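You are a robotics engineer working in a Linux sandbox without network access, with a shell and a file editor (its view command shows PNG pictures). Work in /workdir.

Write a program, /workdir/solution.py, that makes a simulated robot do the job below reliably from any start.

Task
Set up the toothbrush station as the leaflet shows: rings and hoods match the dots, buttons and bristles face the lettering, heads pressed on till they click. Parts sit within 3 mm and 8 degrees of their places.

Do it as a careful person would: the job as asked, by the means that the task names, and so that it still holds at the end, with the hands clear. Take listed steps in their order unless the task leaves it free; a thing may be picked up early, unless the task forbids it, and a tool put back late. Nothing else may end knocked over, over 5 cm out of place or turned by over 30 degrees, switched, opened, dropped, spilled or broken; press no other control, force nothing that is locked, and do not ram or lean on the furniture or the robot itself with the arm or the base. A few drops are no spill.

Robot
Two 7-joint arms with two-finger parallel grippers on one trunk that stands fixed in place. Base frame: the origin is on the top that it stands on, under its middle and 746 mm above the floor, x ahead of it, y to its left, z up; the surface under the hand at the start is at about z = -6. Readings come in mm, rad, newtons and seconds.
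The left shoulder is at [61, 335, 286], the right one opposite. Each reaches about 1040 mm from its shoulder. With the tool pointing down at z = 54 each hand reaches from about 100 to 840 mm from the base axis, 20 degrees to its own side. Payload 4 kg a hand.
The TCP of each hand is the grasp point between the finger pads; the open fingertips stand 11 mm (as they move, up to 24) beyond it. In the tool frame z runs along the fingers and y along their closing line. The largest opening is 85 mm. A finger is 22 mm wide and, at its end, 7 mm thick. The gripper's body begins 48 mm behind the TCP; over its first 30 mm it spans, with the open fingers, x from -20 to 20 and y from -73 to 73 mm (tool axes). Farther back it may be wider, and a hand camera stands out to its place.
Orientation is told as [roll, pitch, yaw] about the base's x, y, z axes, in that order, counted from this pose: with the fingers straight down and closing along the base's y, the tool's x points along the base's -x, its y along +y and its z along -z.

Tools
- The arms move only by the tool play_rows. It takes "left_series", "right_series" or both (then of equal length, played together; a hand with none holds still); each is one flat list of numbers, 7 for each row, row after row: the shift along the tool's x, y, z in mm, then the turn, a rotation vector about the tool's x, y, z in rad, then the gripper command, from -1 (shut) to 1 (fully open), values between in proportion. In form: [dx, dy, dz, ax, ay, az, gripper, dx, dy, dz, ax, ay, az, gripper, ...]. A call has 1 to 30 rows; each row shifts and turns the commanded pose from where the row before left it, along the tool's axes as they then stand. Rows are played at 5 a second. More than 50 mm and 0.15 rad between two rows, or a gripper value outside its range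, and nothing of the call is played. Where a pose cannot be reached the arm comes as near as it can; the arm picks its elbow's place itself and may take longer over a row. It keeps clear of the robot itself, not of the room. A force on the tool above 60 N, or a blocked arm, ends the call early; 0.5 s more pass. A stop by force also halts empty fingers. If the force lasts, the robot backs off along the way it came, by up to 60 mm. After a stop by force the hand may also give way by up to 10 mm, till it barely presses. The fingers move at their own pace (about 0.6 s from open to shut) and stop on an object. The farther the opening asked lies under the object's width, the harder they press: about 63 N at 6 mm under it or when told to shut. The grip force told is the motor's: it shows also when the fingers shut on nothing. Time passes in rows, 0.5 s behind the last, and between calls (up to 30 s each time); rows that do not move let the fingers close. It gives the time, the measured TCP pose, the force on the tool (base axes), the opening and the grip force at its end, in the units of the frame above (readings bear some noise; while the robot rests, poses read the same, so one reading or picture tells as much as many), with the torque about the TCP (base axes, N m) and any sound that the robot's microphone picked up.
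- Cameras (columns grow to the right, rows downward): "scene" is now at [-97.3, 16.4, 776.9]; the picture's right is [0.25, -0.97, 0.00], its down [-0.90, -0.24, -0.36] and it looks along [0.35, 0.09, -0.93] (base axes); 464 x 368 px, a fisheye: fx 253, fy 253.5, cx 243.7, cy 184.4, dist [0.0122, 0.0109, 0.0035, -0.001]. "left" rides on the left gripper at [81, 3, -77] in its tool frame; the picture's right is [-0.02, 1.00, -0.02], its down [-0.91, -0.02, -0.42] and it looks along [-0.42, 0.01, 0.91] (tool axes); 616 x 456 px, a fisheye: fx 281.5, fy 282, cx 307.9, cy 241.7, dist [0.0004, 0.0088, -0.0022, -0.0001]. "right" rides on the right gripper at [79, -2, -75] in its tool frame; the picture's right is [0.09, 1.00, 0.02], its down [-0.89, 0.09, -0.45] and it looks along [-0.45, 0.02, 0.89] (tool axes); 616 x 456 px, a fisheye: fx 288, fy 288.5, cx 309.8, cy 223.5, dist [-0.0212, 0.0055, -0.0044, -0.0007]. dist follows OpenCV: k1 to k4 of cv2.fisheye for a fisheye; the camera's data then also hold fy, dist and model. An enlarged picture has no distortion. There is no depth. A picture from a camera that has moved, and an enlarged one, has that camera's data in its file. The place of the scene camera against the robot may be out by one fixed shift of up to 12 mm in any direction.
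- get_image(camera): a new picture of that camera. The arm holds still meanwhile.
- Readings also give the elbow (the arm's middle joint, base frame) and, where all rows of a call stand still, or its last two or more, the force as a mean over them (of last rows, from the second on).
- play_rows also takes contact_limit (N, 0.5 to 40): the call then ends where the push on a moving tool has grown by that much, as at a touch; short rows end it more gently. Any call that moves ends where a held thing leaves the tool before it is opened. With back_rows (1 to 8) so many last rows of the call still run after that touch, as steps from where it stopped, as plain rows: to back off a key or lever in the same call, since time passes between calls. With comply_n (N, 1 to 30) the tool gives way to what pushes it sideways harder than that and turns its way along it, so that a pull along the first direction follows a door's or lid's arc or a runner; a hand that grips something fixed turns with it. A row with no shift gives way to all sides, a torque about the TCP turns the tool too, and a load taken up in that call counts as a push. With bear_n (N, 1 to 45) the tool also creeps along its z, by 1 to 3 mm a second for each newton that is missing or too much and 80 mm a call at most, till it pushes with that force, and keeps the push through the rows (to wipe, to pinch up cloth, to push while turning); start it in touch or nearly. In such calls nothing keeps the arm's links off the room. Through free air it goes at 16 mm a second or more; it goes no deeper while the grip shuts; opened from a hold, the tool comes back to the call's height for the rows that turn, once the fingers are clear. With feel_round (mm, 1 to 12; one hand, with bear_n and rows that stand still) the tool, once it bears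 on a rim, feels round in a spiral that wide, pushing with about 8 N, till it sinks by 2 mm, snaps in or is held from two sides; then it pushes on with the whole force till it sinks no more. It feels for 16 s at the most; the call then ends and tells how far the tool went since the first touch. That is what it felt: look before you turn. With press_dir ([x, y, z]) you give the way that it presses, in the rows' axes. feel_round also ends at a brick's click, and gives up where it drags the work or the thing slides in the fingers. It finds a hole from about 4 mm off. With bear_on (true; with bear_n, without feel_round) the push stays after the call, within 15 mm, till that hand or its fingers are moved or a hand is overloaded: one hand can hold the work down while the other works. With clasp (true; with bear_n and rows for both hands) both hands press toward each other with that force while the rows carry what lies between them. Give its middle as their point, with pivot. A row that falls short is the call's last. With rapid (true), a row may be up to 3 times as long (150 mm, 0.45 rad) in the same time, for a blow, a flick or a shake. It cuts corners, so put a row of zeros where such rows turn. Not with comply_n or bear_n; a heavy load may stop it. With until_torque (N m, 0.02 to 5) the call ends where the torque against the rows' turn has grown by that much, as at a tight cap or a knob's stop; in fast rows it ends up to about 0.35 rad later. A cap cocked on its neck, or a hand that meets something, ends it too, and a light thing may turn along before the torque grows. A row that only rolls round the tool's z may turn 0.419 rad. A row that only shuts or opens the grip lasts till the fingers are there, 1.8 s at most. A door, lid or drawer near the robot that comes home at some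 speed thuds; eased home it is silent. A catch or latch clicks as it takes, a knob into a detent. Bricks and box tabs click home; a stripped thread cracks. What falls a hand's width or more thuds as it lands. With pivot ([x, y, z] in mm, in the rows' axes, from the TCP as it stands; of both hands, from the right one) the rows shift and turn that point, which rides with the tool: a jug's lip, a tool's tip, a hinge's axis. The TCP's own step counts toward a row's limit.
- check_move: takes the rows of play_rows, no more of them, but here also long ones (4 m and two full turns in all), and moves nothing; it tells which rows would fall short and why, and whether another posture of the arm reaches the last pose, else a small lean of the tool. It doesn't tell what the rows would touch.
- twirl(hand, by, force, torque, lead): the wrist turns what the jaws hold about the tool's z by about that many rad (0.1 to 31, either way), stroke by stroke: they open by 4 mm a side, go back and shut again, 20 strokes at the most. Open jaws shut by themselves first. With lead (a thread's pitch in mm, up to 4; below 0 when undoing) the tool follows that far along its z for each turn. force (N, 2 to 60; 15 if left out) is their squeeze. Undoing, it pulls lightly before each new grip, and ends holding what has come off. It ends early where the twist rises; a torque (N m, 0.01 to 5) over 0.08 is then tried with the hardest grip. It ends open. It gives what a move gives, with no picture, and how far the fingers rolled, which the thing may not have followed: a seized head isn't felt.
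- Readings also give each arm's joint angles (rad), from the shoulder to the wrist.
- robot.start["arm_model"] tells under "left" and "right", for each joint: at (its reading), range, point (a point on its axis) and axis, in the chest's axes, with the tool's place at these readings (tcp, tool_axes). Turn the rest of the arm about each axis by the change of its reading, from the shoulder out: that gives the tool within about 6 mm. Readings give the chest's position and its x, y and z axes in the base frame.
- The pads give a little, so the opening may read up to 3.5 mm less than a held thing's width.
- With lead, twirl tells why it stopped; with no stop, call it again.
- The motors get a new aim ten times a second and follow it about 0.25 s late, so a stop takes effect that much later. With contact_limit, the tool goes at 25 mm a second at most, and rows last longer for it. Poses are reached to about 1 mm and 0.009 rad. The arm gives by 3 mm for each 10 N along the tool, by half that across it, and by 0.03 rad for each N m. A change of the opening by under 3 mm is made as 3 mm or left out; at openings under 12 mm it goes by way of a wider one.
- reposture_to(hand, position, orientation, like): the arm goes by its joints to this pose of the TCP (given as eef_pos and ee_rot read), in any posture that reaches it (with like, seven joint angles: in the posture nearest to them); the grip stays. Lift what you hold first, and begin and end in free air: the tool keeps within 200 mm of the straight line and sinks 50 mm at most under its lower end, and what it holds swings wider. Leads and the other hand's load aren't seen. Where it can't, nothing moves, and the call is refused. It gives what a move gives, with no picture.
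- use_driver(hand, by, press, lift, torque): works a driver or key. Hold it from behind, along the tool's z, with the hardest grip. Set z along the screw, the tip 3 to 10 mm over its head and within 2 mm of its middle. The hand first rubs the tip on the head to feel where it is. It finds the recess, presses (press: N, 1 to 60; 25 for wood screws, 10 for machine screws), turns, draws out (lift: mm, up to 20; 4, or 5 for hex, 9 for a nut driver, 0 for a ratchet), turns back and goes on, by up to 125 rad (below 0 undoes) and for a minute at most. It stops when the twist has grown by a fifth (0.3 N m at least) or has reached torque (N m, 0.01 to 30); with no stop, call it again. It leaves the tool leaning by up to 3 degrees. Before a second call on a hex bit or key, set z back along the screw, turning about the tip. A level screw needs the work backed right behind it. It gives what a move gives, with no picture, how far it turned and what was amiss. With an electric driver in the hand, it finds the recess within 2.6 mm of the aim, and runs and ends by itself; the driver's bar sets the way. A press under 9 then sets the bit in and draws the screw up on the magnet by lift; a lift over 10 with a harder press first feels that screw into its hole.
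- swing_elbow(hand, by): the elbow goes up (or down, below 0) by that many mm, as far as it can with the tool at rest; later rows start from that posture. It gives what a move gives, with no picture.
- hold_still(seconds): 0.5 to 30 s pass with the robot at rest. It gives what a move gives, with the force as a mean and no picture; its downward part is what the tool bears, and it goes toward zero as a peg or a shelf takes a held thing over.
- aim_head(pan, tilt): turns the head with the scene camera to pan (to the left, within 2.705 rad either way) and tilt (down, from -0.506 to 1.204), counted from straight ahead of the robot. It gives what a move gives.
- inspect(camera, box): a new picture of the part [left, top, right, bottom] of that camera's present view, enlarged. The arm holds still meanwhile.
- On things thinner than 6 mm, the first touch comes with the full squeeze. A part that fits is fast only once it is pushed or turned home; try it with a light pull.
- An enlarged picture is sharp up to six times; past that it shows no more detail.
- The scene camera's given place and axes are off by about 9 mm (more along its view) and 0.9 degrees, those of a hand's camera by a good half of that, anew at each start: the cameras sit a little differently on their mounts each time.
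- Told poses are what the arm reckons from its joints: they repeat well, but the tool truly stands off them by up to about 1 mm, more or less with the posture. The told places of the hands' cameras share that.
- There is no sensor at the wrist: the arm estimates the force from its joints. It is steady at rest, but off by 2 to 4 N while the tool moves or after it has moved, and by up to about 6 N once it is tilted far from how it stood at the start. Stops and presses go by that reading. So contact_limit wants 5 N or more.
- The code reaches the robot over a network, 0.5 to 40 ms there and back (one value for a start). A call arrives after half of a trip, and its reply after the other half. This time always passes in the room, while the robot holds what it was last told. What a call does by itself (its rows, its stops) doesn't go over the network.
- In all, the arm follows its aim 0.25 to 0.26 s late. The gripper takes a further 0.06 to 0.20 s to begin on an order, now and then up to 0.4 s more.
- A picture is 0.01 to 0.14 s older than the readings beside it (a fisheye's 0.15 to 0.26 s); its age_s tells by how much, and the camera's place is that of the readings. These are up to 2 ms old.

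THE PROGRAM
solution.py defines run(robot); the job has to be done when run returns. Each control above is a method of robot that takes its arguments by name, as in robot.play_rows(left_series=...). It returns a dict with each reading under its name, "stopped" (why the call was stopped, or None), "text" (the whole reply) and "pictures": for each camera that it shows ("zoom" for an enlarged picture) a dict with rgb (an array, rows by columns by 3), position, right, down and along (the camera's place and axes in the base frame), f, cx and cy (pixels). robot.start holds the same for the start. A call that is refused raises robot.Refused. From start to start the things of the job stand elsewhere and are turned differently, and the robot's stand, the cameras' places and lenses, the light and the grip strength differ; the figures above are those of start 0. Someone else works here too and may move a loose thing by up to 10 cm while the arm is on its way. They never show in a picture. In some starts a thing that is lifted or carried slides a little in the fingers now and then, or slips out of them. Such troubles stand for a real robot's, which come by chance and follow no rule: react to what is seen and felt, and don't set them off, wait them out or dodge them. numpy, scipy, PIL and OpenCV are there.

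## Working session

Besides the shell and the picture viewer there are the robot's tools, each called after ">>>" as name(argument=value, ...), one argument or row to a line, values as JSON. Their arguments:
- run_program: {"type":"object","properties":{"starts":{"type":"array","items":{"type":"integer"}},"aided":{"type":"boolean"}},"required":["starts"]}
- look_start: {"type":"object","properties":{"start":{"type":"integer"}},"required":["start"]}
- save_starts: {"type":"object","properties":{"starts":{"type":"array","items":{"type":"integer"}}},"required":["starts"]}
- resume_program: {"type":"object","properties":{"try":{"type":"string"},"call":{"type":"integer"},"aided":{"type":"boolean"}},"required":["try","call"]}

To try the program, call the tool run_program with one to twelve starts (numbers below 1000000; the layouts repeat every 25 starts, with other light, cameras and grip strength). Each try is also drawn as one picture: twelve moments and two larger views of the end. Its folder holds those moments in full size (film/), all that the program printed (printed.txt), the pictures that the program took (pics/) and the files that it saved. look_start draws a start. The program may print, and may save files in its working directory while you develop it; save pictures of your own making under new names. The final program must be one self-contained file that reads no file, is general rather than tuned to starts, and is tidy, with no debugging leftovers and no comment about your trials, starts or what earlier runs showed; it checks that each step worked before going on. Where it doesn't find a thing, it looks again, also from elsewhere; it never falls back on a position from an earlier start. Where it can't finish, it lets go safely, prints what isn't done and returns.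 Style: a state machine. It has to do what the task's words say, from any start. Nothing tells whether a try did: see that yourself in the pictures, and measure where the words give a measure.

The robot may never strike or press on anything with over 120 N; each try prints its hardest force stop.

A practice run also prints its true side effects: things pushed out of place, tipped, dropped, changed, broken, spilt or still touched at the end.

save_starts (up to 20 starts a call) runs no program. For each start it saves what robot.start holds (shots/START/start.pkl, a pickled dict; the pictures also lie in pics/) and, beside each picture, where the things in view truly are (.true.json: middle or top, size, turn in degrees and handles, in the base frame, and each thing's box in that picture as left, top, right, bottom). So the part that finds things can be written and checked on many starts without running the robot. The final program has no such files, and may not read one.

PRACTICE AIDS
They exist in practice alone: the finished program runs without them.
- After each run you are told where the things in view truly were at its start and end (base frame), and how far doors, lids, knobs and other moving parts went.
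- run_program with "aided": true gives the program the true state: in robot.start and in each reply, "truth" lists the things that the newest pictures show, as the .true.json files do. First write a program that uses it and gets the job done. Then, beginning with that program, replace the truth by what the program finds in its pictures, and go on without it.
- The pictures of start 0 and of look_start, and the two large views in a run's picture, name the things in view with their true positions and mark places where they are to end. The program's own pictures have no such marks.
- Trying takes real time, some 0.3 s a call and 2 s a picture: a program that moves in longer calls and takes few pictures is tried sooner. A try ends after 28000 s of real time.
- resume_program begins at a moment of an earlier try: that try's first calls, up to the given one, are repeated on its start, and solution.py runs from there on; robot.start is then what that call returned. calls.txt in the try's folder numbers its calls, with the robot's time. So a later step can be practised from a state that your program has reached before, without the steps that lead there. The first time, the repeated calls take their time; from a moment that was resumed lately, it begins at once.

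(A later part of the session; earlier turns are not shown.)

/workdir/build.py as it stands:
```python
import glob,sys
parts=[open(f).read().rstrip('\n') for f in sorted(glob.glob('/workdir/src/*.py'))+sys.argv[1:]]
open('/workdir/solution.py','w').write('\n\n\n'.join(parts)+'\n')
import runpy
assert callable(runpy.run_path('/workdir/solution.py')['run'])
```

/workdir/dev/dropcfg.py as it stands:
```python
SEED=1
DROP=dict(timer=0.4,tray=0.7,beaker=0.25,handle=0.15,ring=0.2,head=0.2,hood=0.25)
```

```bash
cd /workdir && cat src/k_job.py
```

```text
# ---------------------------------------------------------------- the job

STEPS = (("timer", "tray"), ("beaker",), ("handle",), ("ring",), ("head",), ("hood",))
# How far a part goes into or over its host, how far short of that it is already caught by it,
# from how far above it is aimed, and how far under its width the fingers are told to shut.
Handling = collections.namedtuple("Handling", "entry slack hover squeeze")
HANDLING = {"timer": Handling(22, 10, 20, 5), "tray": Handling(22, 10, 20, 5), "beaker": Handling(22, 10, 20, 5),
            "handle": Handling(22, 10, 65, 8), "ring": Handling(33, 7, 18, 4), "head": Handling(24, 19, 20, 11),
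            "hood": Handling(25, 10, 20, 4)}
# Camera places over one half of the table (x, y, azimuth), and toward a spot (distance, azimuth, tilt).
LOOKOUTS = ((170, 460, QUARTER), (430, 410, 0.0), (410, 130, 0.0), (170, 110, -QUARTER))
CLOSE_LOOKS = ((330, -2.6, -0.1), (380, -QUARTER, 0.2), (290, -0.2, -0.42), (320, 1.2, -0.1))
SEARCH_LOOKS = ((400, -2.6, -0.1), (430, -QUARTER, 0.1), (380, -0.2, -0.42), (400, 1.2, -0.1))
FRONT_LOOKS = ((320, -2.6, 0.2), (320, -3.5, 0.2))
ALL_ROUND = tuple((330, azimuth, 0.15) for azimuth in np.arange(-3, 5) * np.pi / 4)
TILES = corners((70, 320, 570), (-510, -255, 0, 255, 510), [20])
SURE, LIKELY = 0.95, 0.75  # ratings of a find
MOST_TRIES = 10
MOST_SHIFTS = 4
MOST_MISSES = 6
MOST_SURVEYS = 6
MOST_HALTS = 40

State = enum.Enum("State", "PREPARE SURVEY CALIBRATE FIND CHOOSE EXAMINE APPROACH GRASP TWIST LIFT CARRY AIM "
                           "INSERT PRESS RELEASE VERIFY INSPECT SEARCH RECOVER FINISH DONE")


class Seat:
    """A part's place, at an offset from its host: the station, or the part in the seat below."""

    def __init__(self, kind, offset, colour=None, below=None, after=None):
        self.kind = kind
        self.offset = np.array(offset, float)
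        self.position = self.offset + (below.position if below else 0)
        self.colour = colour
        self.below = below
        self.after = after or below
        self.part = None
        self.inspected = False
        self.tries = 0

    def __str__(self):
        return f"{self.colour} {self.kind}" if self.colour else self.kind

    @property
    def ready(self):
        return self.part is None and self.tries < MOST_TRIES and (self.after is None or self.after.part is not None)

    @property
    def covered(self):
        """The part that lies between the fingers as this seat's part is put over it."""
        return self.below.part if self.kind == "hood" else None

    def takes(self, part):
        return (part.kind, part.colour) == (self.kind, self.colour)

    def stack(self):
        """The seats under this one, and this one."""
        return (self.after.stack() if self.after else []) + [self]

    def goal(self, station):
        on_part = self.below and self.below.part
        return standing(on_part.point(self.offset) if on_part else station.point(self.position), yaw_of(station.pose))

    def holds(self, part, station):
        """Whether a part sits well in this seat. A handle is at first held to half of what the task allows."""
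        goal = self.goal(station)
        askew = wrap(yaw_of(part.pose) - yaw_of(goal), 2 * np.pi / SYMMETRY[self.kind]) * (SYMMETRY[self.kind] <= 2)
        angle = 0.07 if self.kind == "handle" and not self.inspected else 0.12
        return norm(part.middle - part.at(goal).middle) < 2.9 and max(abs(askew), lean_of(part.pose)) < angle

    def bed(self, station):
        """A part that sits well stands upright at its seat's height, more exactly than a picture tells."""
        self.part.pose = standing((*self.part.point((0, 0, self.part.shape.middle[2]))[:2], self.goal(station)[2, 3]),
                                  yaw_of(self.part.pose))


def seats_for(colours):
    """All seats in the leaflet's order, for the dots' colours from left to right."""
    wells = [Seat(kind, (*at, WELL_FLOOR)) for kind, at, _ in WELLS]
    handles = [seat for seat in wells if seat.kind == "handle"]
    rings = [Seat("ring", (0, 0, 128), colours[COLUMNS.index(seat.offset[0])], seat) for seat in handles]
    heads = [Seat("head", (0, 0, 137.3), None, ring.below, ring) for ring in rings]
    hoods = [Seat("hood", (0, -4.25, 52.3), ring.colour, head) for ring, head in zip(rings, heads)]
    return wells + rings + heads + hoods


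class Job:
    """The state machine. Each state is the method of its name, which returns the next state."""

    def __init__(self, robot):
        self.robot = robot
        self.arms = [Arm(robot, name) for name in ("left", "right")]
        self.arm = self.arms[0]  # the arm at work; the other one is parked
        self.scene = None
        self.seats = []
        self.move = None         # the planned Move of a part
        self.seat = None         # the seat that it goes to; None if it is only set down
        self.held = None         # its pose in the tool's frame while it is gripped
        self.origin = None       # its pose when it was lifted
        self.goal = None         # the pose at which it is to be let go
        self.lost = []           # parts that are no longer where they were
        self.examined = set()    # the handles of which it is known how they are turned
        self.views = []          # those of the latest survey
        self.shifts = collections.Counter()  # how often each part has been moved other than to its seat
        self.pressing = ()       # the step for which room has just been made
        self.surveys = 0
        self.halts = 0
        self.misses = 0

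    def run(self):
        state = State.PREPARE
        while state is not State.DONE:
            try:
                state = getattr(self, state.name.lower())()
            except (Halted, self.robot.Refused):
                self.halts += 1
                state = State.RECOVER if self.halts < MOST_HALTS else State.FINISH

    # -------- getting about

    def other(self, arm):
        return self.arms[arm is self.arms[0]]

    def parking(self, arm):
        """Where a hand waits: out of the other one's way, with the station in its camera's field."""
        middle = self.scene.station.middle[1] if self.scene else 0.0
        return hand_pose((280, np.clip(middle + arm.side * 380, -500, 400), 365), arm.side * QUARTER, 0.33)

    def nearer(self, spot):
        return self.arms[int(spot[1] < self.scene.station.middle[1])]

    def park(self, arm):
        if apart(arm.aim, self.parking(arm), 5, 0.1):
            arm.move(arm.arc(arm.aim)[0])
            arm.swing(self.parking(arm))

    def engage(self, arm):
        self.park(self.other(arm))
        self.arm = arm

    def travel(self, goal, *load):
        """Brings the tool over all things to above a goal; higher while a tall part is unaccounted for.

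        A load is carried low, and as little as may be over places from which it would be hard to get back."""
        arm, scene = self.arm, self.scene
        body = np.vstack([hand_skin(round(max(arm.opening, arm.asked)))[::3],
                          *(apply(self.held, part.shape.points) for part in load)])
        prisms = scene.prisms(*load)[len(scene.robot):]
        least = scene.table + max([45 if load else 105] + [2 * SHAPES[kind].radius + 30 for kind, _ in self.missing()])
        direct, *others = [route(arm, goal, body, prisms, least, via)
                           for via in (scene.courses(arm.aim[:3, 3], goal[:3, 3]) if load else [()])]
        others = [poses for poses in others if all(arm.posture(pose) is not None for pose in poses)]
        arm.follow(min([direct, *others], key=lambda poses: scene.risk(poses, body)), bool(load))

    def look_round(self, spot, radius, looks):
        """Views of a spot from those of several sides that the hand can get to."""
        arm, views = self.arm, []
        prisms = self.obstacles(arm) if self.scene else []
        for distance, azimuth, tilt in looks:
            straight = arm.viewpoint(spot, distance, arm.side * azimuth, tilt)
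            lens = (straight @ arm.mount)[:3, 3]
            for pose in (standing(lens, aside) @ shift(-lens) @ straight for aside in (0, 0.6, -0.6, 1.2, -1.2)):
                if strain(arm, pose) < np.inf and not crowding(apply(pose, hand_skin(round(FULL_OPENING))), prisms):
                    arm.move(arm.arc(pose)[0])
                    arm.asked = FULL_OPENING
                    arm.follow([*arm.arc(pose), pose])
                    views.append(arm.look(ball(spot, radius)))
                    break
        return views

    # -------- keeping track of the parts

    def loose(self):
        return [part for part in self.scene.parts if all(seat.part is not part for seat in self.seats)]

    def unexamined(self):
        return [part for part in self.loose() if part.kind == "handle" and part not in self.examined]

    def missing(self):
        """How many parts of each (kind, colour) are still to be found."""
        return (collections.Counter((seat.kind, seat.colour) for seat in self.seats)
                - collections.Counter((part.kind, part.colour) for part in self.scene.parts))

    def find_missing(self, views, area, enough=SURE):
        """Looks for the missing parts in views: first for those that stand or lie flat, then for any other.

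        Once a part has been lost and may lean anyhow, a flat guess has to be very good to end the search.
        Returns the leads to those that are still missing."""
        scene, rated = self.scene, collections.defaultdict(list)
        for stage, least in enumerate((SURE if scene.vacated else LIKELY, SURE, enough)):
            for (kind, colour), count in sorted(self.missing().items(), key=lambda item: -SHAPES[item[0][0]].radius):
                model = Thing(kind, scene.station.scale, np.eye(4), colour)
                if stage < 2:
                    sides = SIDES[kind] if stage else (-Z, *SIDES[kind]) if kind == "hood" else (-Z,)
                    guesses, spread = scene.flat_guesses(model, count, views, area, sides), ON_SUPPORT
                else:
                    guesses, spread = strays(model, views, area, scene.relief), ANY_WAY
                rated[kind, colour] += scene.rate(guesses, views, spread)
                for part in scene.adopt(rated[kind, colour], count, least, views):
                    if kind == "handle" and lean_of(part.pose) < 0.1 and not scene.rack_of(part):
                        scene.find_rack(part, views)
        return [lead for key in self.missing() for lead in scene.leads(rated[key])]

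    def look_near(self, thing, enough):
        """If the like of a thing is missing, looks round its place from close by. Returns further leads."""
        if not self.missing()[thing.kind, thing.colour]:
            return []
        spot = thing.middle * (1, 1, 0)
        self.engage(self.nearer(spot))
        return self.find_missing(self.look_round(spot, 170, SEARCH_LOOKS), area_round(spot[None], 190), enough)

    def lose(self, part):
        self.scene.parts.remove(part)
        self.lost.append(part)
        self.scene.vacated.append(part.middle)
        return State.SEARCH

    def holding(self):
        return self.arm.opening > max(self.arm.asked + 1, self.move.width - 5)

    @property
    def place(self):
        """The tool's pose that brings the held part to its goal."""
        return self.goal @ inverse(self.held)

    # -------- planning

    def obstacles(self, arm, *but):
        return self.scene.prisms(*but) + [Prism(outline(800, 100, at=self.parking(self.other(arm))[:2, 3]))]

    def plan(self, part, goals, *but, **options):
        return plan_move(part, goals, {arm: self.obstacles(arm, part, *but) for arm in self.arms}, **options)

    def candidates(self, seat):
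        """The loose parts for a seat. One that lies across it or is nearly in it is the only one."""
        spot = seat.goal(self.scene.station)[:3, 3]
        parts = [part for part in self.loose() if seat.takes(part)]
        return [part for part in parts if Prism(part.points()).beside(spot) < 15 and part.top > spot[2]] or parts

    def jam(self, part):
        rack = self.scene.rack_of(part) if part.kind == "handle" else None
        return untwist(part, rack) if rack else 0.0

    def plan_twist(self, seat):
        """A Move that frees a handle in the rack, while the others still weigh that down. A stubborn one waits for room."""
        parts = self.candidates(seat)
        for part in parts:
            if self.jam(part) and self.shifts[part] < 2 * (1 + len(COLUMNS) - len(parts)):
                yield self.plan(part, [spun(part, self.jam(part)).pose])

    def plan_seating(self, seat):
        """The best Move of a part straight into a seat."""
        moves = [self.plan(part, [seat.goal(self.scene.station)], seat.covered) for part in self.candidates(seat)]
        yield from sorted(filter(None, moves), key=lambda move: (abs(self.jam(move.part)), move.cost))

    def plan_detour(self, seat):
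        """A Move of a part to a free spot, from where it can be brought on to a seat."""
        for part in self.candidates(seat):
            stops = self.scene.free_poses(part, (-Z, *SIDES[part.kind]) if lean_of(part.pose) > 0.3 else (-Z,))
            yield self.plan(part, [seat.goal(self.scene.station)], seat.covered, stops=stops)

    def plan_clearing(self, seat):
        """A Move that takes a neighbour out of the way of a part for a seat; at need one that is seated already."""
        movable = [part for part in self.loose() if not self.scene.rack_of(part)]
        movable += [other.part for other in self.seats if other.part and other.kind in ("timer", "tray", "beaker")]
        for part in self.candidates(seat):
            near = [other for other in movable if other is not part and self.shifts[other] < MOST_SHIFTS
                    and norm(other.middle - part.middle) < part.shape.radius + other.shape.radius + 60]
            spots = self.scene.free_poses(part, (-Z, *SIDES[part.kind]))[::5]
            for others in (*itertools.combinations(near, 1), *itertools.combinations(near, 2)):
                if self.plan(part, spots, *others, seating=False):
                    yield from (self.plan(other, self.scene.free_poses(other, [-other.pose[2, :3]]), seating=False)
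                                for other in others)

    # -------- states

    def prepare(self):
        for arm in self.arms:
            arm.move(at_height(arm.aim, max(arm.aim[2, 3], 310)),
                     shift((320, arm.shoulder[1], 350) - arm.aim[:3, 3]) @ arm.aim)
        self.robot.aim_head(pan=0.0, tilt=1.05)
        self.park(self.arm)
        return State.SURVEY

    def survey(self):
        """Both hands look over the table, each time from somewhat different places."""
        swerve = 0.15 * ((self.surveys + 1) // 2) * (-1) ** self.surveys
        self.surveys += 1
        self.views = []
        for arm in self.arms:
            self.engage(arm)
            self.park(arm)
            arm.asked = FULL_OPENING
< truncated lines 295-328 >
...ne.find_leaflet(self.views)
        self.scene.find_board(self.views)
        views, self.views = self.views, []
        for lead in self.find_missing(views, TABLE):
            self.look_near(lead, LIKELY)
        return State.CHOOSE

    def choose(self):
        """Plans the next move of the first step that isn't done. Each step is inspected before the next.

        A part for which there is no move is looked at anew."""
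        for kinds in (self.pressing, *STEPS):
            seats = [seat for seat in self.seats if seat.kind in kinds]
            ready = [seat for seat in seats if seat.ready]
            if ready and "handle" in kinds and self.unexamined():
                return State.EXAMINE
            planners = self.plan_twist, self.plan_seating, self.plan_detour, self.plan_clearing
            for planner, seat in itertools.product(planners, ready):
                self.move = next(filter(None, planner(seat)), None)
                if self.move:
                    self.seat = None if apart(self.move.goal, seat.goal(self.scene.station), 1, 4) else seat
                    seat.tries += planner != self.plan_twist
                    self.shifts[self.move.part] += self.seat is None
                    self.pressing = kinds if planner == self.plan_clearing else ()
                    return State.APPROACH
            if any(seat.part and not seat.inspected for seat in seats):
                return State.INSPECT
            if any(self.missing()[seat.kind, seat.colour] for seat in ready) and self.surveys < MOST_SURVEYS:
                return State.SURVEY
            for seat in ready:
                for part in self.candidates(seat):
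                    if self.scene.misses_at(part) < 2:
                        seat.tries += 1
                        return self.lose(part)
        return State.FINISH

    def examine(self):
        """Looks at loose handles from all round to see how they and their rack are turned."""
        first = self.unexamined()[0]
        parts = [part for part in self.unexamined() if norm(part.middle - first.middle) < 200]
        self.examined.update(parts)
        spot = np.mean([part.middle for part in parts], 0)
        self.engage(self.nearer(spot))
        views = self.look_round(spot, max(norm(part.middle - spot) for part in parts) + 80, ALL_ROUND)
        for part in parts if views else ():
            part.pose = oriented(part, views, self.scene.blockers(part)).pose
        if views and self.scene.rack_of(first):
            self.scene.find_rack(first, views)
        return State.CHOOSE

    def approach(self):
        """Comes down over the part, looking twice whether it and its neighbours are still there."""
        arm, part = self.move.arm, self.move.part
        self.engage(arm)
        arm.asked = self.move.opening
        planned = self.move.pick
        self.travel(planned)
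        views = [arm.look(ball(part.middle, 120))]
        for other in self.loose():
            if norm(other.middle - part.middle) < 180 and not self.scene.misses_at(other) and self.scene.gone(other, views[0]):
                return self.lose(other)
        self.scene.track(part, views, ON_SUPPORT)
        if apart(planned, self.move.pick, 9, 0.25):
            return State.CHOOSE
        arm.move(shift(Z * self.move.clearance) @ self.move.pick, speed=100, settle=2)
        views.append(arm.look(ball(part.middle, part.shape.radius + 12)))
        if part.kind != "handle":
            part.pose = oriented(part, views, self.scene.blockers(part)).pose
        if not self.scene.track(part, views, NEARBY):
            return self.lose(part)
        return State.CHOOSE if apart(planned, self.move.pick, 9, 0.25) else State.GRASP

    def grasp(self):
        """Shuts the fingers on the part; their opening has to be its width then."""
        arm, part, pick = self.arm, self.move.part, self.move.pick
        above = shift(Z * self.move.clearance) @ pick
        arm.move(above, speed=50)
        arm.feel(pick)
        if (arm.pose - pick)[2, 3] < 3:
            arm.grip(self.move.width - HANDLING[part.kind].squeeze)
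            if self.holding() and arm.opening < self.move.width + 2 + 18 * abs(pick[2, 1]):
                for seat in self.seats:
                    seat.part = None if seat.part is part else seat.part
                self.held = centred(inverse(arm.pose) @ part.pose @ self.move.spin, self.move.grasp)
                self.goal, self.origin = self.move.goal, arm.pose @ self.held
                self.misses = arm.clicks = 0
                if self.scene.rack_of(part.at(self.goal)):
                    return State.TWIST
                return State.LIFT if apart(self.origin, self.goal, 20, 0.3) else State.INSERT
            arm.grip(self.move.opening)
        arm.failed.append(pick)
        arm.move(above, speed=60)
        return self.lose(part)

    def twist(self):
        """Turns a handle in its socket, rocking it and pressing it down so that the rack stays."""
        arm, part = self.arm, self.move.part
        rack = self.scene.props["rack"]
        angle = wrap(yaw_of(self.goal) - yaw_of(self.origin))
        stages = int(abs(angle) / 0.27) + 1
        for _ in range(stages):
            arm.bear(33)
            rock(arm, part.point((0, 0, -2)), rack.pose[:3, 0], 3, twist=angle / stages)
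        arm.ease()
        arm.failed.append(self.move.pick)
        return State.RELEASE

    def lift(self):
        """Raises the part. A handle is drawn by stages; if the rack comes along, it is put back and worked loose."""
        arm, part, start = self.arm, self.move.part, self.arm.aim
        rack = self.scene.rack_of(part)
        if not rack:
            arm.move(shift(Z * 30) @ start, speed=40)
            return State.CARRY if self.holding() else State.RECOVER
        if self.misses:
            rock(arm, part.point((0, 0, 9)), rack.pose[:3, 0], 12, rise=20, swivel=0.12)
        for rise in (24 if self.misses else 12, 40):
            arm.move(shift(Z * rise) @ start, speed=30, settle=1)
            part.pose = arm.pose @ self.held
            if not self.holding():
                return State.RECOVER
            if self.scene.rack_rose([either.look(rack.points()) for either in self.arms], part, rise):
                arm.feel(start)
                part.pose = self.origin
                return self.miss(State.LIFT, 3)
        self.misses = 0
        return State.CARRY

    def carry(self):
        self.travel(self.place, self.move.part)
        return State.AIM if self.holding() else State.RECOVER

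    def aim(self):
        """Hovers over the goal and sees how the part hangs in the fingers and where its host stands."""
        arm, part, seat = self.arm, self.move.part, self.seat
        handling = HANDLING[part.kind]
        arm.move(shift(Z * (handling.entry * part.scale + handling.hover)) @ self.place, speed=100, settle=2)
        part.pose = arm.pose @ self.held
        points = np.vstack([ball(part.middle, part.shape.radius + 5), ball(self.goal[:3, 3] + Z * 10, 38)])
        own, aside = arm.look(points), self.other(arm).look(points)
        if seat:
            host, play = (seat.below.part, HOST_PLAY) if seat.below else (self.scene.station, STATION_PLAY)
            blockers = self.scene.blockers(host) + arm.solids()
            host = fit(host, [own], play, blockers, shift(host.point(seat.offset)))
            aside = aligned(aside, host, STATION_PLAY, blockers)
            self.goal = standing(host.point(seat.offset), yaw_of(self.goal))
        slid = [part.at(shift(Z * -drop) @ arm.pose @ turn(Y * angle) @ self.held)
                for drop in (0, 4, 8, 13) for angle in (0, -0.08, 0.08, -0.18, 0.18)]
        blockers = self.scene.blockers(part) + arm.solids()
        seen = best_fit(slid, [own, aside], IN_HAND, blockers, arm.pose)
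        if agreement(seen, [own], blockers)[0] > 0.6:
            part.pose, self.held = seen.pose, inverse(arm.pose) @ seen.pose
        unsure = unit(arm.pose[:3, 0] * (1, 1, 0))
        self.goal = shift(unsure * 1.5 * (self.misses // 2) * (-1) ** self.misses) @ self.goal
        return State.INSERT

    def insert(self):
        """Lowers the part till it is borne. It has to have gone all the way by then."""
        arm, part = self.arm, self.move.part
        arm.move(at_height(self.place, max(arm.aim[2, 3], self.place[2, 3] + 4)), speed=25, turn_speed=0.2)
        borne = arm.feel(shift(Z * -9) @ self.place)
        short = (arm.pose - self.place)[2, 3]
        if not self.holding() or not self.seat:
            return State.RELEASE
        if borne and short < HANDLING[part.kind].slack:
            return State.PRESS if part.kind == "head" else State.RELEASE
        return self.miss(State.AIM, 2 - borne) if apart(self.origin, self.goal, 20, 0.3) else State.RELEASE

    def miss(self, again, weight=1):
        """Counts a failed go. After too many, the part is set down: on a free spot, or where it came from."""
        self.misses += weight
        if self.misses < MOST_MISSES:
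            return again
        arm, part = self.arm, self.move.part
        arm.failed.append(arm.pose)
        stuck = again is State.LIFT or not self.seat
        if self.seat and self.seat.after:
            self.seat.after.inspected = False
        self.seat, self.goal, self.misses = None, arm.pose @ self.held if stuck else self.origin, 0
        if stuck:
            return State.INSERT
        grasp, prisms, least = Grasp(0, inverse(self.held), self.move.width, False), self.obstacles(arm, part), np.inf
        for pose in self.scene.free_poses(part, [-Z]):
            hold = best_hold(arm, part.at(pose), grasp, prisms)
            if hold.cost < least:
                least, self.goal = hold.cost, pose @ hold.spin
        return State.CARRY

    def press(self):
        """Pushes the head on, harder and harder, till it clicks."""
        arm = self.arm
        with contextlib.suppress(Halted):
            for _ in range(22):
                if arm.force[2] > (12 if arm.clicks else 49):
                    break
                arm.move(shift(Z * -2) @ arm.aim, speed=12)
        arm.ease()
        return State.RELEASE

    def release(self):
        arm, part = self.arm, self.move.part
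        girth = 2 * np.abs(apply(self.held, part.shape.points)[:, 1]).max()
        arm.grip((self.move.width if self.seat else girth) + 8)
        top = max(part.at(pose).top for pose in (arm.pose @ self.held, self.goal))
        part.pose, self.held = self.goal, None
        if self.seat:
            self.seat.part, self.seat.inspected = part, False
        self.examined.discard(part)
        arm.move(shift(Z * (top + 12 - lowest_point(arm.pose, arm.asked))) @ arm.aim, speed=80, settle=2)
        return State.CHOOSE if self.scene.rack_of(part) else State.VERIFY

    def verify(self):
        """Sees whether the part stayed where it was let go."""
        part = self.move.part
        there = self.scene.track(part, [self.arm.look(ball(part.middle, part.shape.radius + 18))], NEARBY)
        if self.seat:
            return State.CHOOSE if there and self.seat.holds(part, self.scene.station) else State.INSPECT
        return State.CHOOSE if there else self.lose(part)

    def inspect(self):
        """Looks at newly seated parts, and those under them, from the front. One that sits badly counts as loose."""
        station = self.scene.station
        stacks = [seat.stack() for seat in self.seats if seat.part and not seat.inspected]
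        seats = [seat for seat in self.seats if seat.part and any(seat in stack for stack in stacks)]
        points = np.vstack([seat.part.points() for seat in seats] + [station.point(DOTS)])
        spot = (points.min(0) + points.max(0)) / 2
        views = []
        for arm in (self.arm, self.other(self.arm)):
            if len(views) < 2:
                self.engage(arm)
                views += self.look_round(spot, norm(points - spot).max() + 10, FRONT_LOOKS)
        views = [aligned(view, station, STATION_PLAY, self.scene.blockers(station)) for view in views]
        for seat in seats:
            part, blockers = seat.part, self.scene.blockers(seat.part)
            rises = np.linspace(0, HANDLING[part.kind].entry, 6)
            tips = (0, -0.18, 0.18) if part.kind == "tray" else (0,)
            guesses = [part.at(shift(Z * rise) @ part.pose @ turn(Y * tip)) for tip in tips for rise in rises]
            seen = best_fit(guesses, views, IN_SEAT, blockers)
            if part.kind == "handle" and not (seat.holds(seen, station) and shade(seen, views, blockers) > 0.2):
                seen = fit(oriented(seen, views, blockers), views, IN_SEAT, blockers)
            part.pose = seen.pose
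            if views and agreement(part, views, blockers)[0] < (0.5 if seat.holds(part, station) or seat.below else 0.72):
                seat.part = None
                self.lose(part)
            elif seat.holds(part, station):
                seat.bed(station)
            elif seat.tries < MOST_TRIES:
                seat.part = None
            seat.inspected = True
        return State.SEARCH if self.lost else State.CHOOSE

    def search(self):
        """Looks round where parts were last seen, and over the whole table if that doesn't do."""
        while self.lost:
            for lead in self.look_near(self.lost.pop(), SURE):
                self.look_near(lead, LIKELY)
        return State.SURVEY if self.missing() and self.surveys < MOST_SURVEYS else State.CHOOSE

    def recover(self):
        """Goes on after a move that was cut short or a part that left the fingers."""
        arm = self.arm
        if "the robot's body" in arm.text:
            arm.back_off()
        if not self.scene:
            return State.SURVEY if self.surveys < MOST_SURVEYS else State.FINISH
        if self.held is None:
            if self.move:
                arm.failed.append(self.move.pick)
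            return State.SEARCH if self.lost else State.CHOOSE
        arm.grip(arm.asked)
        if self.holding():
            return self.miss(State.CARRY, 3)
        if norm((arm.pose - self.place)[:2, 3]) < 8:
            return State.RELEASE
        self.move.part.pose, self.held = arm.pose @ self.held, None
        arm.grip(self.move.opening)
        return self.lose(self.move.part)

    def finish(self):
        """Sets down what is still held, takes the hands away and tells what isn't done."""
        with contextlib.suppress(Halted, self.robot.Refused):
            if self.held is not None:
                self.arm.feel(at_height(self.arm.aim, self.scene.table))
                self.arm.grip(self.move.opening)
            self.park(self.arm)
        undone = [str(seat) for seat in self.seats if seat.part is None] if self.scene else ["any part (no station seen)"]
        print("Not in place: " + ", ".join(undone) if undone else "The toothbrush station is set up.")
        return State.DONE


def run(robot):
    Job(robot).run()
```

```bash
cd /workdir && cat dev/hook.py dev/drop.py; cat rep.py; python build.py dev/hook.py && rm -f log.txt && wc solution.py
```

```text
import pickle,time
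_LOG=open('log.txt','w'); _N=[0,0]
np.set_printoptions(precision=2,suppress=True,linewidth=200)
def log(*a): print(*a,file=_LOG,flush=True)
class Spy:
    def __init__(s,robot):
        s._r=robot; s.start=robot.start; s.Refused=robot.Refused; s.truth=robot.start.get('truth')
    def __getattr__(s,k):
        f=getattr(s._r,k)
        def g(**kw):
            try: r=f(**kw)
            except s.Refused as e:
                log('   REFUSED',k,e); raise
            _N[0]+=1; s.last=r
            if r.get('pictures'): s.truth=r.get('truth')
            h=kw.get('hand') or ('left' if 'left_series' in kw else 'right')
            ex=[l for l in r['text'].split('\n') if l and not l.startswith(('t:','left_','right_','chest','head pan','left joints','right joints'))]
            if h+'_eef_pos' in r:
                o={a:b for a,b in kw.items() if 'series' not in a and a not in('position','orientation','like','hand')}
                log('   #%d %.1f'%(_N[0],r['t']),k[:4],len(kw.get(h+'_series',[]))//7,o or '',h[0],r[h+'_eef_pos'],r[h+'_ee_rot'],'F',r[h+'_ft_force'],'Tz',r[h+'_ft_torque'][2],'o',r[h+'_opening'],r[h+'_gripper_force'],'q',np.round(r[h+'_joint angles'],1).tolist(),r['stopped'] or '',ex or '')
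            elif k=='check_move' and 'every row' not in r['text']: log('   #%d'%_N[0],r['text'][:400])
            return r
        return g
_look=Arm.look
def _spy_look(self,points):
    v=_look(self,points); r=self.robot.last; c=dict(r['pictures']['zoom']); v.number=_N[0]
    c['rgb']=cv2.imencode('.png',c['rgb'])[1]
    pickle.dump(dict(cam=c,hand=self.name,pose=self.pose,opening=self.opening,truth=r.get('truth'),correction=self.camera.correction,bias=self.camera.bias,white=self.camera.white,tag=getattr(self,'tag','')),open('v%04d.pkl'%_N[0],'wb'))
    log('   look #%d'%_N[0],getattr(self,'tag',''))
    return v
Arm.look=_spy_look
def _ps(P): return '(%.1f %.1f %.1f | %.1f° lean %.1f°)'%(*P[:3,3],np.degrees(yaw_of(P)),np.degrees(lean_of(P)))
_J=[None]
def _vs(th):
    c=[t for t in (_J[0].robot.truth or []) if t['name'].endswith(str(th))]
    if not c: return ''
    t=min(c,key=lambda t:norm(th.middle-t['centre']))
    if norm(th.middle-t['centre'])>20 and th.kind in('head','handle','beaker'): return ''
    return ' TRUTH-err %s %.1f° tilt %s'%(np.round(th.middle-t['centre'],1),np.degrees(wrap(yaw_of(th.pose)-np.radians(t['yaw']),2*np.pi/SYMMETRY[th.kind]))*(SYMMETRY[th.kind]<3),t['tilt'])
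def _wrap(name):
    f=getattr(Job,name)
    def g(self):
        _J[0]=self
        for a in self.arms: a.tag=name.upper()+(' '+self.move.part.kind if self.move else '')
        log('>>',name.upper(),'#%d'%_N[0]); t=time.process_time()
        K=self.scene.things() if self.scene else []; U=self.unexamined() if self.scene else []; H=self.held; P=None if H is None else self.place; I=[(s,s.part) for s in self.seats if s.part and not s.inspected]
        try: r=f(self)
        except Exception as e: log('!! EXC',name,'#%d'%_N[0],type(e).__name__,[l for l in str(e).split('\n') if not l.startswith(('t:','left_','right_','chest','head pan','left joints','right joints'))]); raise
        m=self.move
        try:
          if name in('find','search'):
              for th in self.scene.things() if self.scene else ():
                  if th not in K: log(' =' if self.surveys==1 and name=='find' else '!! found' if th in self.scene.parts else ' =',th,_ps(th.pose),np.round(th.scale,3) if th not in self.scene.parts else '',_vs(th))
              for kind,colour in self.missing() if self.scene else ():
                  log('!! missing',kind,colour,[(t['centre'],t['tilt']) for t in self.robot.truth or [] if t['name'].endswith((colour+' ' if colour else '')+kind) and all(norm(p.middle-t['centre'])>10 for p in self.scene.parts)])
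          if name=='choose' and r.name=='APPROACH': log('==','#%d'%_N[0],m.part,'' if self.seat else 'TWIST' if self.scene.rack_of(m.part.at(m.goal)) else 'DETOUR !!',m.arm.name,'cost %.1f'%m.cost,'tilt %.2f %.2f'%(np.pi-lean_of(m.pick),np.pi-lean_of(m.goal@m.grasp)),'w %.1f'%m.width,m.opening,'grasp',m.grasp[:3,3],_ps(m.part.pose),'cpu %.1f'%(time.process_time()-t))
          if name=='examine': log(' * examine',[(_ps(p.pose),_vs(p)) for p in U[:1]],'rack',_ps(self.scene.props['rack'].pose) if 'rack' in self.scene.props else '')
          if name=='aim':
              D=self.held; log(' * aim',m.part,'foot',(D-H)[:3,3],'rot',np.degrees(rotvec(D@inverse(H))),_AG[0],_vs(m.part),'goal',(self.goal-m.goal)[:3,3])
          if name in('insert','press'): log(' *',name,m.part,(m.arm.pose-P)[:3,3],r.name,'clicks',m.arm.clicks)
          if name=='inspect':
              for s,p in I:
                  G=s.goal(self.scene.station); log(' * inspect',p,'OK' if s.part else 'BAD !!',p.middle-p.at(G).middle,'%.1f° lean %.1f°'%(np.degrees(wrap(yaw_of(p.pose)-yaw_of(G),2*np.pi/SYMMETRY[p.kind])),np.degrees(lean_of(p.pose))),getattr(p,'ag',0),_vs(p))
          if r.name in('SEARCH','RECOVER','SURVEY') and name!='prepare' or (name,r.name) in(('verify','INSPECT'),('insert','AIM'),('approach','CHOOSE')): log('!!',name,'->',r.name,'#%d'%_N[0],m and m.part,[str(p) for p in self.lost])
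          if name in('choose','aim','press','inspect','search','recover'):
              R=self.robot; self.robot=None
              for a in self.arms: a.robot=None
              try: open('job%04d_%s.pkl'%(_N[0],r.name),'wb').write(_dumps(self))
              finally:
                  self.robot=R
                  for a in self.arms: a.robot=R
        except Exception:
          import traceback; log('!! HOOK',traceback.format_exc())
        return r
    setattr(Job,name,g)
import io
class _P(pickle.Pickler):
    def persistent_id(s,o):
        if isinstance(o,type) and globals().get(o.__name__) is o: return o.__name__
class _U(pickle.Unpickler):
    def persistent_load(s,n): return globals()[n]
def _dumps(o): b=io.BytesIO(); _P(b).dump(o); return b.getvalue()
if 'Job' in globals():
    for _s in State:
        if hasattr(Job,_s.name.lower()): _wrap(_s.name.lower())
    _track=Scene.track
    def _tr(self,th,*a,**k):
        P=th.pose; r=_track(self,th,*a,**k); log(' * track',th,r,(th.pose-P)[:3,3],'%.1f°'%np.degrees(wrap(yaw_of(th.pose)-yaw_of(P))),_AG[0],_vs(th)); return r
    Scene.track=_tr
if 'run' in globals(): run2=run
def run(robot):
    robot=Spy(robot); t0=time.time()
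    try: run2(robot)
    except Exception:
        import traceback; print(traceback.format_exc()[-300:]); log(traceback.format_exc())
    log('wall',time.time()-t0,'cpu',time.process_time())
def load_job(robot,path):
    j=_U(open('/workdir/runs/'+path,'rb')).load(); j.robot=robot
    for a in j.arms: a.robot=robot; a.read(robot.start); a.aim=a.pose if norm((a.aim-a.pose)[:3,3])>14 else a.aim
    _N[0]=int(path.split('job')[-1][:4])
    return j
_play=Arm.play
def _pl(self,rows,goal,**o):
    r=_play(self,rows,goal,**o)
    if norm(np.array(rows).ravel())>0: log('     err',self.name[0],self.tag.replace(' ','_'),len(rows),'feel' if o else 'move',int(r),*np.round((self.pose-goal)[:3,3],1),*np.round(rotvec(self.pose@inverse(goal))*1000))
    return r
Arm.play=_pl
_AG=[0]; _ag=agreement
def agreement(th,*a,**k):
    r=_ag(th,*a,**k); _AG[0]=th.ag=np.array(r); return r
_D=dict(rng=None,t=None,n=collections.Counter())
DROP=globals().get('DROP',dict(timer=0.5,tray=0.5,beaker=0.3,handle=0.2,ring=0.3,head=0.3,hood=0.35))
_grasp0=Job.grasp
def _grasp(self):
    if _D['rng'] is None: _D['rng']=np.random.default_rng(int(abs(sum(self.robot.start['left_eef_pos']))*10)+globals().get('SEED',0))
    r=_grasp0(self); g=_D['rng']; k=self.move.part.kind; _D['t']=None
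    if r is State.LIFT and self.seat and self.seat.tries==1 and g.random()<DROP.get(k,0): _D['t']=g.uniform(0,4.2)
    return r
Job.grasp=_grasp
_play0=Arm.play
def _dplay(self,rows,goal,**o):
    if _D['t'] is not None and self.tag.split()[0] in('CARRY','AIM'):
        k=int(_D['t']/0.2)
        if k<len(rows) or self.tag.startswith('AIM'):
            _D['t']=None; k=min(k,len(rows)-1); asked=self.asked; rows=list(rows)+[np.zeros(6)]*4
            while k>24: self.robot.play_rows(**self.series(rows[:20])); rows=rows[20:]; k-=20
            a=self.series(rows[:max(k-2,0)]); self.asked=self.opening+7; b=self.series(rows[max(k-2,0):k+3]); self.asked=asked
            self.read(self.robot.play_rows(**{n:a[n]+b[n] for n in a})); self.aim=self.pose; raise Halted('FORCED DROP %s'%self.pose[:3,3].round())
        _D['t']-=0.2*len(rows)
    return _play0(self,rows,goal,**o)
Arm.play=_dplay
_swing0=Arm.swing
def _dswing(self,pose,*a):
    if _D['t'] is not None and self.tag.split()[0]=='CARRY' and not a:
        f=_D['t']/3.5; _D['t']-=3.5
        if f<1:
            _D['t']=None; q=self.joints*(1-f)+f*self.posture(pose,strict=False); asked=self.asked
            _swing0(self,at_height(self.reached(q),pose[2,3]),q); self.grip(self.opening+7); self.asked=asked; raise Halted('FORCED DROP %s'%self.pose[:3,3].round())
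    return _swing0(self,pose,*a)
Arm.swing=_dswing
import sys,re,glob
for d in sorted(glob.glob('/workdir/runs/%s*'%sys.argv[1])):
    print('##',d[14:]); out=[]
    for l in open(d+'/log.txt'):
        l=l.rstrip()
        if '!!' not in l and not l.startswith('wall') and 'REFUSED' not in l and 'Error' not in l: continue
        l=re.sub(r'(\d)\.\d*',r'\1',l.replace('!! ','').replace(' !!','')); l=re.sub(r' +',' ',l)
        l=re.sub(r"EXC (\w+) (#\d+) Halted \['FORCED DROP (.*)'\]",r'DROP\2\3',l)
        l=re.sub(r"EXC (\w+) (#\d+) Halted .*left the tool.*",r'SLIP \1\2',l)
        l=re.sub(r"EXC (\w+) (#\d+) Halted .*out of reach.*?\(row \d+: ([^;]*);.*",r'REACH \1\2 \3',l)
        l=re.sub(r' TRUTH-err \[ ?-?[01] -?[01] -?[01] ?\] \S+ tilt',' t',l).replace('TRUTH-err','ERR')
        l=re.sub(r'== (#\d+) (.*) DETOUR (\w)\w+ cost (\d+).*',r'DET\1 \2 \3\4',l)
        l=re.sub(r'(\w+) -> (\w+) (#\d+).*',r'\1>\2\3',l).replace('° lean ','/').replace('°','')
        l=re.sub(r'\* inspect (.*) BAD (\[.*?\] \S+) .*',r'BAD \1\2',l)
        if l.startswith('recover>SEARCH'): continue
        k=re.sub(r'#\d+','',l)
        if out and out[-1][0]==k: out[-1][2]+=1
        elif 'missing' in l and any(o[0]==k for o in out) or '>SURVEY' in l and any('>SURVEY' in o[0] for o in out[-3:]): pass
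        else: out.append([k,l.strip(),1])
    s='; '.join(l[:130]+('x%d'%n)*(n>1) for k,l,n in out)
    print(re.sub(r'; (DROP|SLIP)',r'\n\1',s)[:int(sys.argv[2]) if len(sys.argv)>2 else 2500])
  2425  14421 122362 solution.py
```

```bash
cd /workdir && python build.py dev/dropcfg.py dev/drop.py dev/hook.py && rm -f log.txt && rm -rf dev/src_037 && cp -r src dev/src_037
```

```text
(no output)
```

>>> run_program(
  starts=[59,50,52,55,78,81],
  aided=true,
)

```text
start 59: the program ran to its end; ended at 1810 s after 1081 calls; force stops 0; side effects: none; picture: runs/037_start59/film.png
truly, at the start (base frame, mm): toothbrush handle middle [217.0, 455.0, 78.0], turned -91.0 degrees; red ring middle [219.0, -255.0, -5.0], turned 44.0 degrees; red hood middle [261.0, -434.0, 15.0], turned -108.0 degrees; toothbrush handle middle [231.0, 400.0, 78.0], turned 76.0 degrees; yellow ring middle [207.0, -67.0, -5.0], turned -39.0 degrees; yellow hood middle [403.0, -425.0, 15.0], turned 171.0 degrees; toothbrush handle middle [244.0, 345.0, 78.0], turned -85.0 degrees; green hood middle [155.0, -103.0, 6.0], turned -166.0 degrees; toothbrush handle middle [257.0, 290.0, 78.0], turned 6.0 degrees; blue ring middle [401.0, 49.0, -5.0], turned 167.0 degrees; blue hood middle [464.0, -401.0, 6.0], turned 40.0 degrees; rinsing beaker middle [384.0, 377.0, 30.0], turned -9.0 degrees; rinsing beaker middle [381.0, 302.0, 30.0], turned 152.0 degrees; floss tray middle [583.0, -283.0, 8.0], turned 145.0 degrees; sand timer middle [167.0, -4.0, 27.0], turned 154.0 degrees; brush head middle [367.0, -283.0, 40.0], turned -119.0 degrees
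truly, at the end (base frame, mm): toothbrush handle middle [339.0, -70.0, 84.0], turned -88.0 degrees; red ring middle [329.0, 82.0, 137.0], turned 107.0 degrees; red hood middle [325.0, 81.0, 208.0], turned -87.0 degrees; toothbrush handle middle [329.0, 81.0, 84.0], turned -88.0 degrees; yellow ring middle [331.0, 30.0, 137.0], turned -15.0 degrees; yellow hood middle [328.0, 30.0, 208.0], turned -86.0 degrees; toothbrush handle middle [332.0, 30.0, 84.0], turned -86.0 degrees; green ring middle [336.0, -18.0, 137.0], turned -153.0 degrees; green hood middle [332.0, -19.0, 208.0], turned -86.0 degrees; toothbrush handle middle [336.0, -18.0, 84.0], turned -86.0 degrees; blue ring middle [339.0, -69.0, 137.0], turned 138.0 degrees; blue hood middle [335.0, -69.0, 208.0], turned 93.0 degrees; rinsing beaker middle [314.0, -131.0, 43.0], turned -80.0 degrees; rinsing beaker middle [297.0, 141.0, 43.0], turned 29.0 degrees; floss tray middle [267.0, 32.0, 20.0], turned -87.0 degrees; sand timer middle [273.0, -70.0, 39.0], turned 140.0 degrees
The toothbrush station is set up.

start 50: the program ran to its end; ended at 2106 s after 1291 calls; force stops 0; side effects: none; picture: runs/037_start50/film.png
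truly, at the start (base frame, mm): toothbrush handle middle [209.0, 358.0, 83.0], turned -160.0 degrees; red ring middle [340.0, -335.0, 9.0], turned -38.0 degrees; red hood middle [236.0, -459.0, 9.0], turned 20.0 degrees; toothbrush handle middle [197.0, 301.0, 83.0], turned -134.0 degrees; yellow ring middle [325.0, -243.0, -1.0], turned -124.0 degrees; yellow hood middle [392.0, -116.0, 9.0], turned -3.0 degrees; toothbrush handle middle [185.0, 245.0, 83.0], turned 80.0 degrees; green ring middle [553.0, -370.0, -1.0], turned 92.0 degrees; green hood middle [377.0, -485.0, 19.0], turned 141.0 degrees; toothbrush handle middle [173.0, 189.0, 83.0], turned 46.0 degrees; blue ring middle [174.0, -69.0, -1.0], turned -101.0 degrees; blue hood middle [148.0, -384.0, 9.0], turned 66.0 degrees; rinsing beaker middle [390.0, 494.0, 35.0], turned 147.0 degrees; rinsing beaker middle [364.0, 268.0, 35.0], turned -56.0 degrees; floss tray middle [20.0, -139.0, 12.0], turned 104.0 degrees; sand timer middle [437.0, 9.0, 31.0], turned -126.0 degrees
truly, at the end (base frame, mm): toothbrush handle middle [328.0, 66.0, 90.0], turned -94.0 degrees; red ring middle [328.0, 66.0, 143.0], turned 139.0 degrees; red hood middle [375.0, 39.0, 6.0], turned 6.0 degrees; toothbrush handle middle [325.0, 14.0, 90.0], turned -93.0 degrees; yellow ring middle [325.0, 14.0, 143.0], turned 11.0 degrees; yellow hood middle [321.0, 15.0, 216.0], turned 87.0 degrees; toothbrush handle middle [322.0, -37.0, 90.0], turned -94.0 degrees; green ring middle [322.0, -37.0, 143.0], turned -24.0 degrees; green hood middle [318.0, -36.0, 216.0], turned -93.0 degrees; toothbrush handle middle [319.0, -89.0, 90.0], turned -93.0 degrees; blue ring middle [319.0, -90.0, 143.0], turned -101.0 degrees; blue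 hood middle [315.0, -88.0, 216.0], turned -93.0 degrees; rinsing beaker middle [287.0, -148.0, 47.0], turned 54.0 degrees; rinsing beaker middle [302.0, 129.0, 47.0], turned -65.0 degrees; floss tray middle [259.0, 23.0, 24.0], turned 87.0 degrees; sand timer middle [253.0, -82.0, 44.0], turned -114.0 degrees
Not in place: red hood

start 52: the program ran to its end; ended at 1895 s after 1059 calls; force stops 0; side effects: none; picture: runs/037_start52/film.png
truly, at the start (base frame, mm): toothbrush handle middle [305.0, 289.0, 74.0], turned 81.0 degrees; red ring middle [331.0, -489.0, -6.0], turned -156.0 degrees; red hood middle [203.0, -540.0, 4.0], turned 17.0 degrees; toothbrush handle middle [294.0, 236.0, 74.0], turned 137.0 degrees; yellow ring middle [411.0, -443.0, -6.0], turned 136.0 degrees; toothbrush handle middle [282.0, 183.0, 74.0], turned -90.0 degrees; green ring middle [194.0, -445.0, 4.0], turned 46.0 degrees; green hood middle [188.0, -486.0, 14.0], turned 91.0 degrees; toothbrush handle middle [271.0, 130.0, 74.0], turned -153.0 degrees; blue ring middle [361.0, -181.0, -6.0], turned -76.0 degrees; blue hood middle [355.0, -272.0, 4.0], turned -108.0 degrees; rinsing beaker middle [431.0, 212.0, 28.0], turned 45.0 degrees; rinsing beaker middle [402.0, 94.0, 28.0], turned 86.0 degrees; floss tray middle [334.0, -403.0, 7.0], turned -109.0 degrees; sand timer middle [115.0, 122.0, 25.0], turned 36.0 degrees; brush head middle [276.0, -332.0, 38.0], turned -123.0 degrees
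truly, at the end (base frame, mm): toothbrush handle middle [290.0, -115.0, 80.0], turned -101.0 degrees; red ring middle [308.0, -21.0, 130.0], turned -79.0 degrees; red hood middle [305.0, -20.0, 199.0], turned -102.0 degrees; toothbrush handle middle [299.0, -68.0, 80.0], turned -101.0 degrees; yellow ring middle [299.0, -68.0, 130.0], turned -160.0 degrees; yellow hood middle [294.0, -67.0, 199.0], turned 79.0 degrees; toothbrush handle middle [280.0, -162.0, 80.0], turned -101.0 degrees; green ring middle [290.0, -114.0, 130.0], turned 124.0 degrees; green hood middle [287.0, -113.0, 199.0], turned -102.0 degrees; toothbrush handle middle [309.0, -20.0, 80.0], turned -101.0 degrees; blue ring middle [280.0, -163.0, 130.0], turned 17.0 degrees; blue hood middle [276.0, -161.0, 199.0], turned -102.0 degrees; rinsing beaker middle [294.0, 42.0, 40.0], turned 3.0 degrees; rinsing beaker middle [243.0, -214.0, 40.0], turned 44.0 degrees; floss tray middle [239.0, -50.0, 18.0], turned -101.0 degrees; sand timer middle [219.0, -147.0, 37.0], turned 100.0 degrees
The toothbrush station is set up.

start 55: the program ran to its end; ended at 2697 s after 1452 calls; force stops 1, the hardest at 63 N; side effects: none; picture: runs/037_start55/film.png
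truly, at the start (base frame, mm): toothbrush handle middle [261.0, 445.0, 76.0], turned 113.0 degrees; red ring middle [430.0, -172.0, -1.0], turned 175.0 degrees; red hood middle [301.0, -441.0, 18.0], turned -30.0 degrees; toothbrush handle middle [268.0, 393.0, 76.0], turned 128.0 degrees; yellow ring middle [303.0, -228.0, 8.0], turned -179.0 degrees; yellow hood middle [212.0, -359.0, 8.0], turned -1.0 degrees; toothbrush handle middle [275.0, 340.0, 76.0], turned 82.0 degrees; green ring middle [191.0, -268.0, -1.0], turned -49.0 degrees; green hood middle [205.0, -457.0, 8.0], turned 105.0 degrees; toothbrush handle middle [282.0, 288.0, 76.0], turned -170.0 degrees; blue ring middle [377.0, -227.0, 8.0], turned -78.0 degrees; blue hood middle [232.0, -239.0, 4.0], turned 173.0 degrees; rinsing beaker middle [433.0, 489.0, 31.0], turned 42.0 degrees; rinsing beaker middle [338.0, 422.0, 31.0], turned -20.0 degrees; floss tray middle [505.0, -220.0, 11.0], turned -101.0 degrees; sand timer middle [179.0, -16.0, 29.0], turned 127.0 degrees
truly, at the end (base frame, mm): toothbrush handle middle [310.0, 46.0, 82.0], turned -87.0 degrees; red ring middle [430.0, -172.0, -1.0], turned 175.0 degrees; red hood middle [301.0, -441.0, 18.0], turned -30.0 degrees; toothbrush handle middle [237.0, 360.0, 71.0], turned 106.0 degrees; yellow ring middle [310.0, 46.0, 131.0], turned -148.0 degrees; yellow hood middle [306.0, 46.0, 198.0], turned 93.0 degrees; toothbrush handle middle [313.0, -2.0, 82.0], turned -86.0 degrees; green ring middle [313.0, -3.0, 131.0], turned -176.0 degrees; green hood middle [309.0, -2.0, 198.0], turned -87.0 degrees; toothbrush handle middle [315.0, -48.0, 82.0], turned -88.0 degrees; blue ring middle [316.0, -48.0, 131.0], turned -150.0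 degrees; blue hood middle [311.0, -48.0, 198.0], turned -87.0 degrees; rinsing beaker middle [278.0, 147.0, 43.0], turned -29.0 degrees; rinsing beaker middle [294.0, -107.0, 43.0], turned -92.0 degrees; floss tray middle [248.0, 46.0, 22.0], turned -86.0 degrees; sand timer middle [255.0, -50.0, 40.0], turned 101.0 degrees
Not in place: handle, red ring, head, red hood

start 78: the program ran to its end; ended at 1907 s after 1120 calls; force stops 0; side effects: none; picture: runs/037_start78/film.png
truly, at the start (base frame, mm): toothbrush handle middle [270.0, 347.0, 78.0], turned 2.0 degrees; red ring middle [385.0, -374.0, 2.0], turned -33.0 degrees; red hood middle [125.0, -417.0, 11.0], turned -162.0 degrees; toothbrush handle middle [261.0, 296.0, 78.0], turned -14.0 degrees; yellow ring middle [405.0, -512.0, 2.0], turned -131.0 degrees; yellow hood middle [241.0, -332.0, 21.0], turned -86.0 degrees; toothbrush handle middle [252.0, 244.0, 78.0], turned -177.0 degrees; green ring middle [515.0, -394.0, 2.0], turned 11.0 degrees; green hood middle [108.0, -139.0, 11.0], turned 119.0 degrees; toothbrush handle middle [242.0, 193.0, 78.0], turned -19.0 degrees; blue ring middle [323.0, -556.0, 2.0], turned 160.0 degrees; blue hood middle [377.0, -324.0, 11.0], turned -83.0 degrees; rinsing beaker middle [103.0, 224.0, 34.0], turned 131.0 degrees; rinsing beaker middle [351.0, 235.0, 34.0], turned -23.0 degrees; floss tray middle [11.0, -199.0, 14.0], turned -109.0 degrees; sand timer middle [456.0, 294.0, 31.0], turned -102.0 degrees
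truly, at the end (base frame, mm): toothbrush handle middle [305.0, 6.0, 84.0], turned -97.0 degrees; red ring middle [305.0, 6.0, 132.0], turned 45.0 degrees; red hood middle [300.0, 6.0, 198.0], turned 81.0 degrees; toothbrush handle middle [297.0, -40.0, 84.0], turned -98.0 degrees; yellow ring middle [297.0, -40.0, 132.0], turned -62.0 degrees; yellow hood middle [294.0, -39.0, 199.0], turned -99.0 degrees; toothbrush handle middle [291.0, -87.0, 84.0], turned -98.0 degrees; green ring middle [291.0, -86.0, 132.0], turned 61.0 degrees; green hood middle [287.0, -86.0, 198.0], turned 81.0 degrees; toothbrush handle middle [284.0, -133.0, 84.0], turned -99.0 degrees; blue ring middle [284.0, -132.0, 132.0], turned -105.0 degrees; blue hood middle [281.0, -132.0, 198.0], turned 81.0 degrees; rinsing beaker middle [287.0, 64.0, 45.0], turned -133.0 degrees; rinsing beaker middle [250.0, -183.0, 45.0], turned -76.0 degrees; floss tray middle [239.0, -27.0, 25.0], turned -98.0 degrees; sand timer middle [224.0, -120.0, 42.0], turned -171.0 degrees
The toothbrush station is set up.

start 81: the program ran to its end; ended at 1212 s after 764 calls; force stops 0; side effects: none; picture: runs/037_start81/film.png
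truly, at the start (base frame, mm): toothbrush handle middle [221.0, 325.0, 82.0], turned -79.0 degrees; red ring middle [33.0, -238.0, 4.0], turned -111.0 degrees; red hood middle [126.0, -112.0, 14.0], turned 24.0 degrees; toothbrush handle middle [202.0, 275.0, 82.0], turned -103.0 degrees; yellow ring middle [370.0, -305.0, 4.0], turned 172.0 degrees; yellow hood middle [124.0, -232.0, 14.0], turned 63.0 degrees; toothbrush handle middle [182.0, 226.0, 82.0], turned -119.0 degrees; green ring middle [104.0, -60.0, 4.0], turned 80.0 degrees; green hood middle [236.0, -517.0, 14.0], turned -2.0 degrees; toothbrush handle middle [163.0, 176.0, 82.0], turned 12.0 degrees; blue ring middle [151.0, -278.0, 14.0], turned 43.0 degrees; blue hood middle [326.0, -388.0, 14.0], turned 70.0 degrees; rinsing beaker middle [386.0, 133.0, 37.0], turned -67.0 degrees; rinsing beaker middle [482.0, 334.0, 37.0], turned -174.0 degrees; floss tray middle [386.0, -81.0, 16.0], turned 95.0 degrees; sand timer middle [393.0, 218.0, 34.0], turned -68.0 degrees
truly, at the end (base frame, mm): toothbrush handle middle [302.0, -96.0, 88.0], turned -99.0 degrees; red ring middle [317.0, -4.0, 137.0], turned -78.0 degrees; red hood middle [82.0, -21.0, 9.0], turned 121.0 degrees; toothbrush handle middle [317.0, -3.0, 88.0], turned -100.0 degrees; yellow ring middle [309.0, -49.0, 137.0], turned -135.0 degrees; yellow hood middle [306.0, -48.0, 204.0], turned 81.0 degrees; toothbrush handle middle [310.0, -49.0, 88.0], turned -101.0 degrees; green ring middle [302.0, -96.0, 137.0], turned 131.0 degrees; green hood middle [298.0, -95.0, 204.0], turned 81.0 degrees; toothbrush handle middle [294.0, -143.0, 88.0], turned -100.0 degrees; blue ring middle [295.0, -143.0, 137.0], turned -41.0 degrees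; blue hood middle [290.0, -143.0, 204.0], turned 81.0 degrees; rinsing beaker middle [258.0, -195.0, 48.0], turned -106.0 degrees; rinsing beaker middle [300.0, 57.0, 48.0], turned 132.0 degrees; floss tray middle [249.0, -35.0, 27.0], turned 80.0 degrees; sand timer middle [233.0, -130.0, 45.0], turned -122.0 degrees
Not in place: red hood
```

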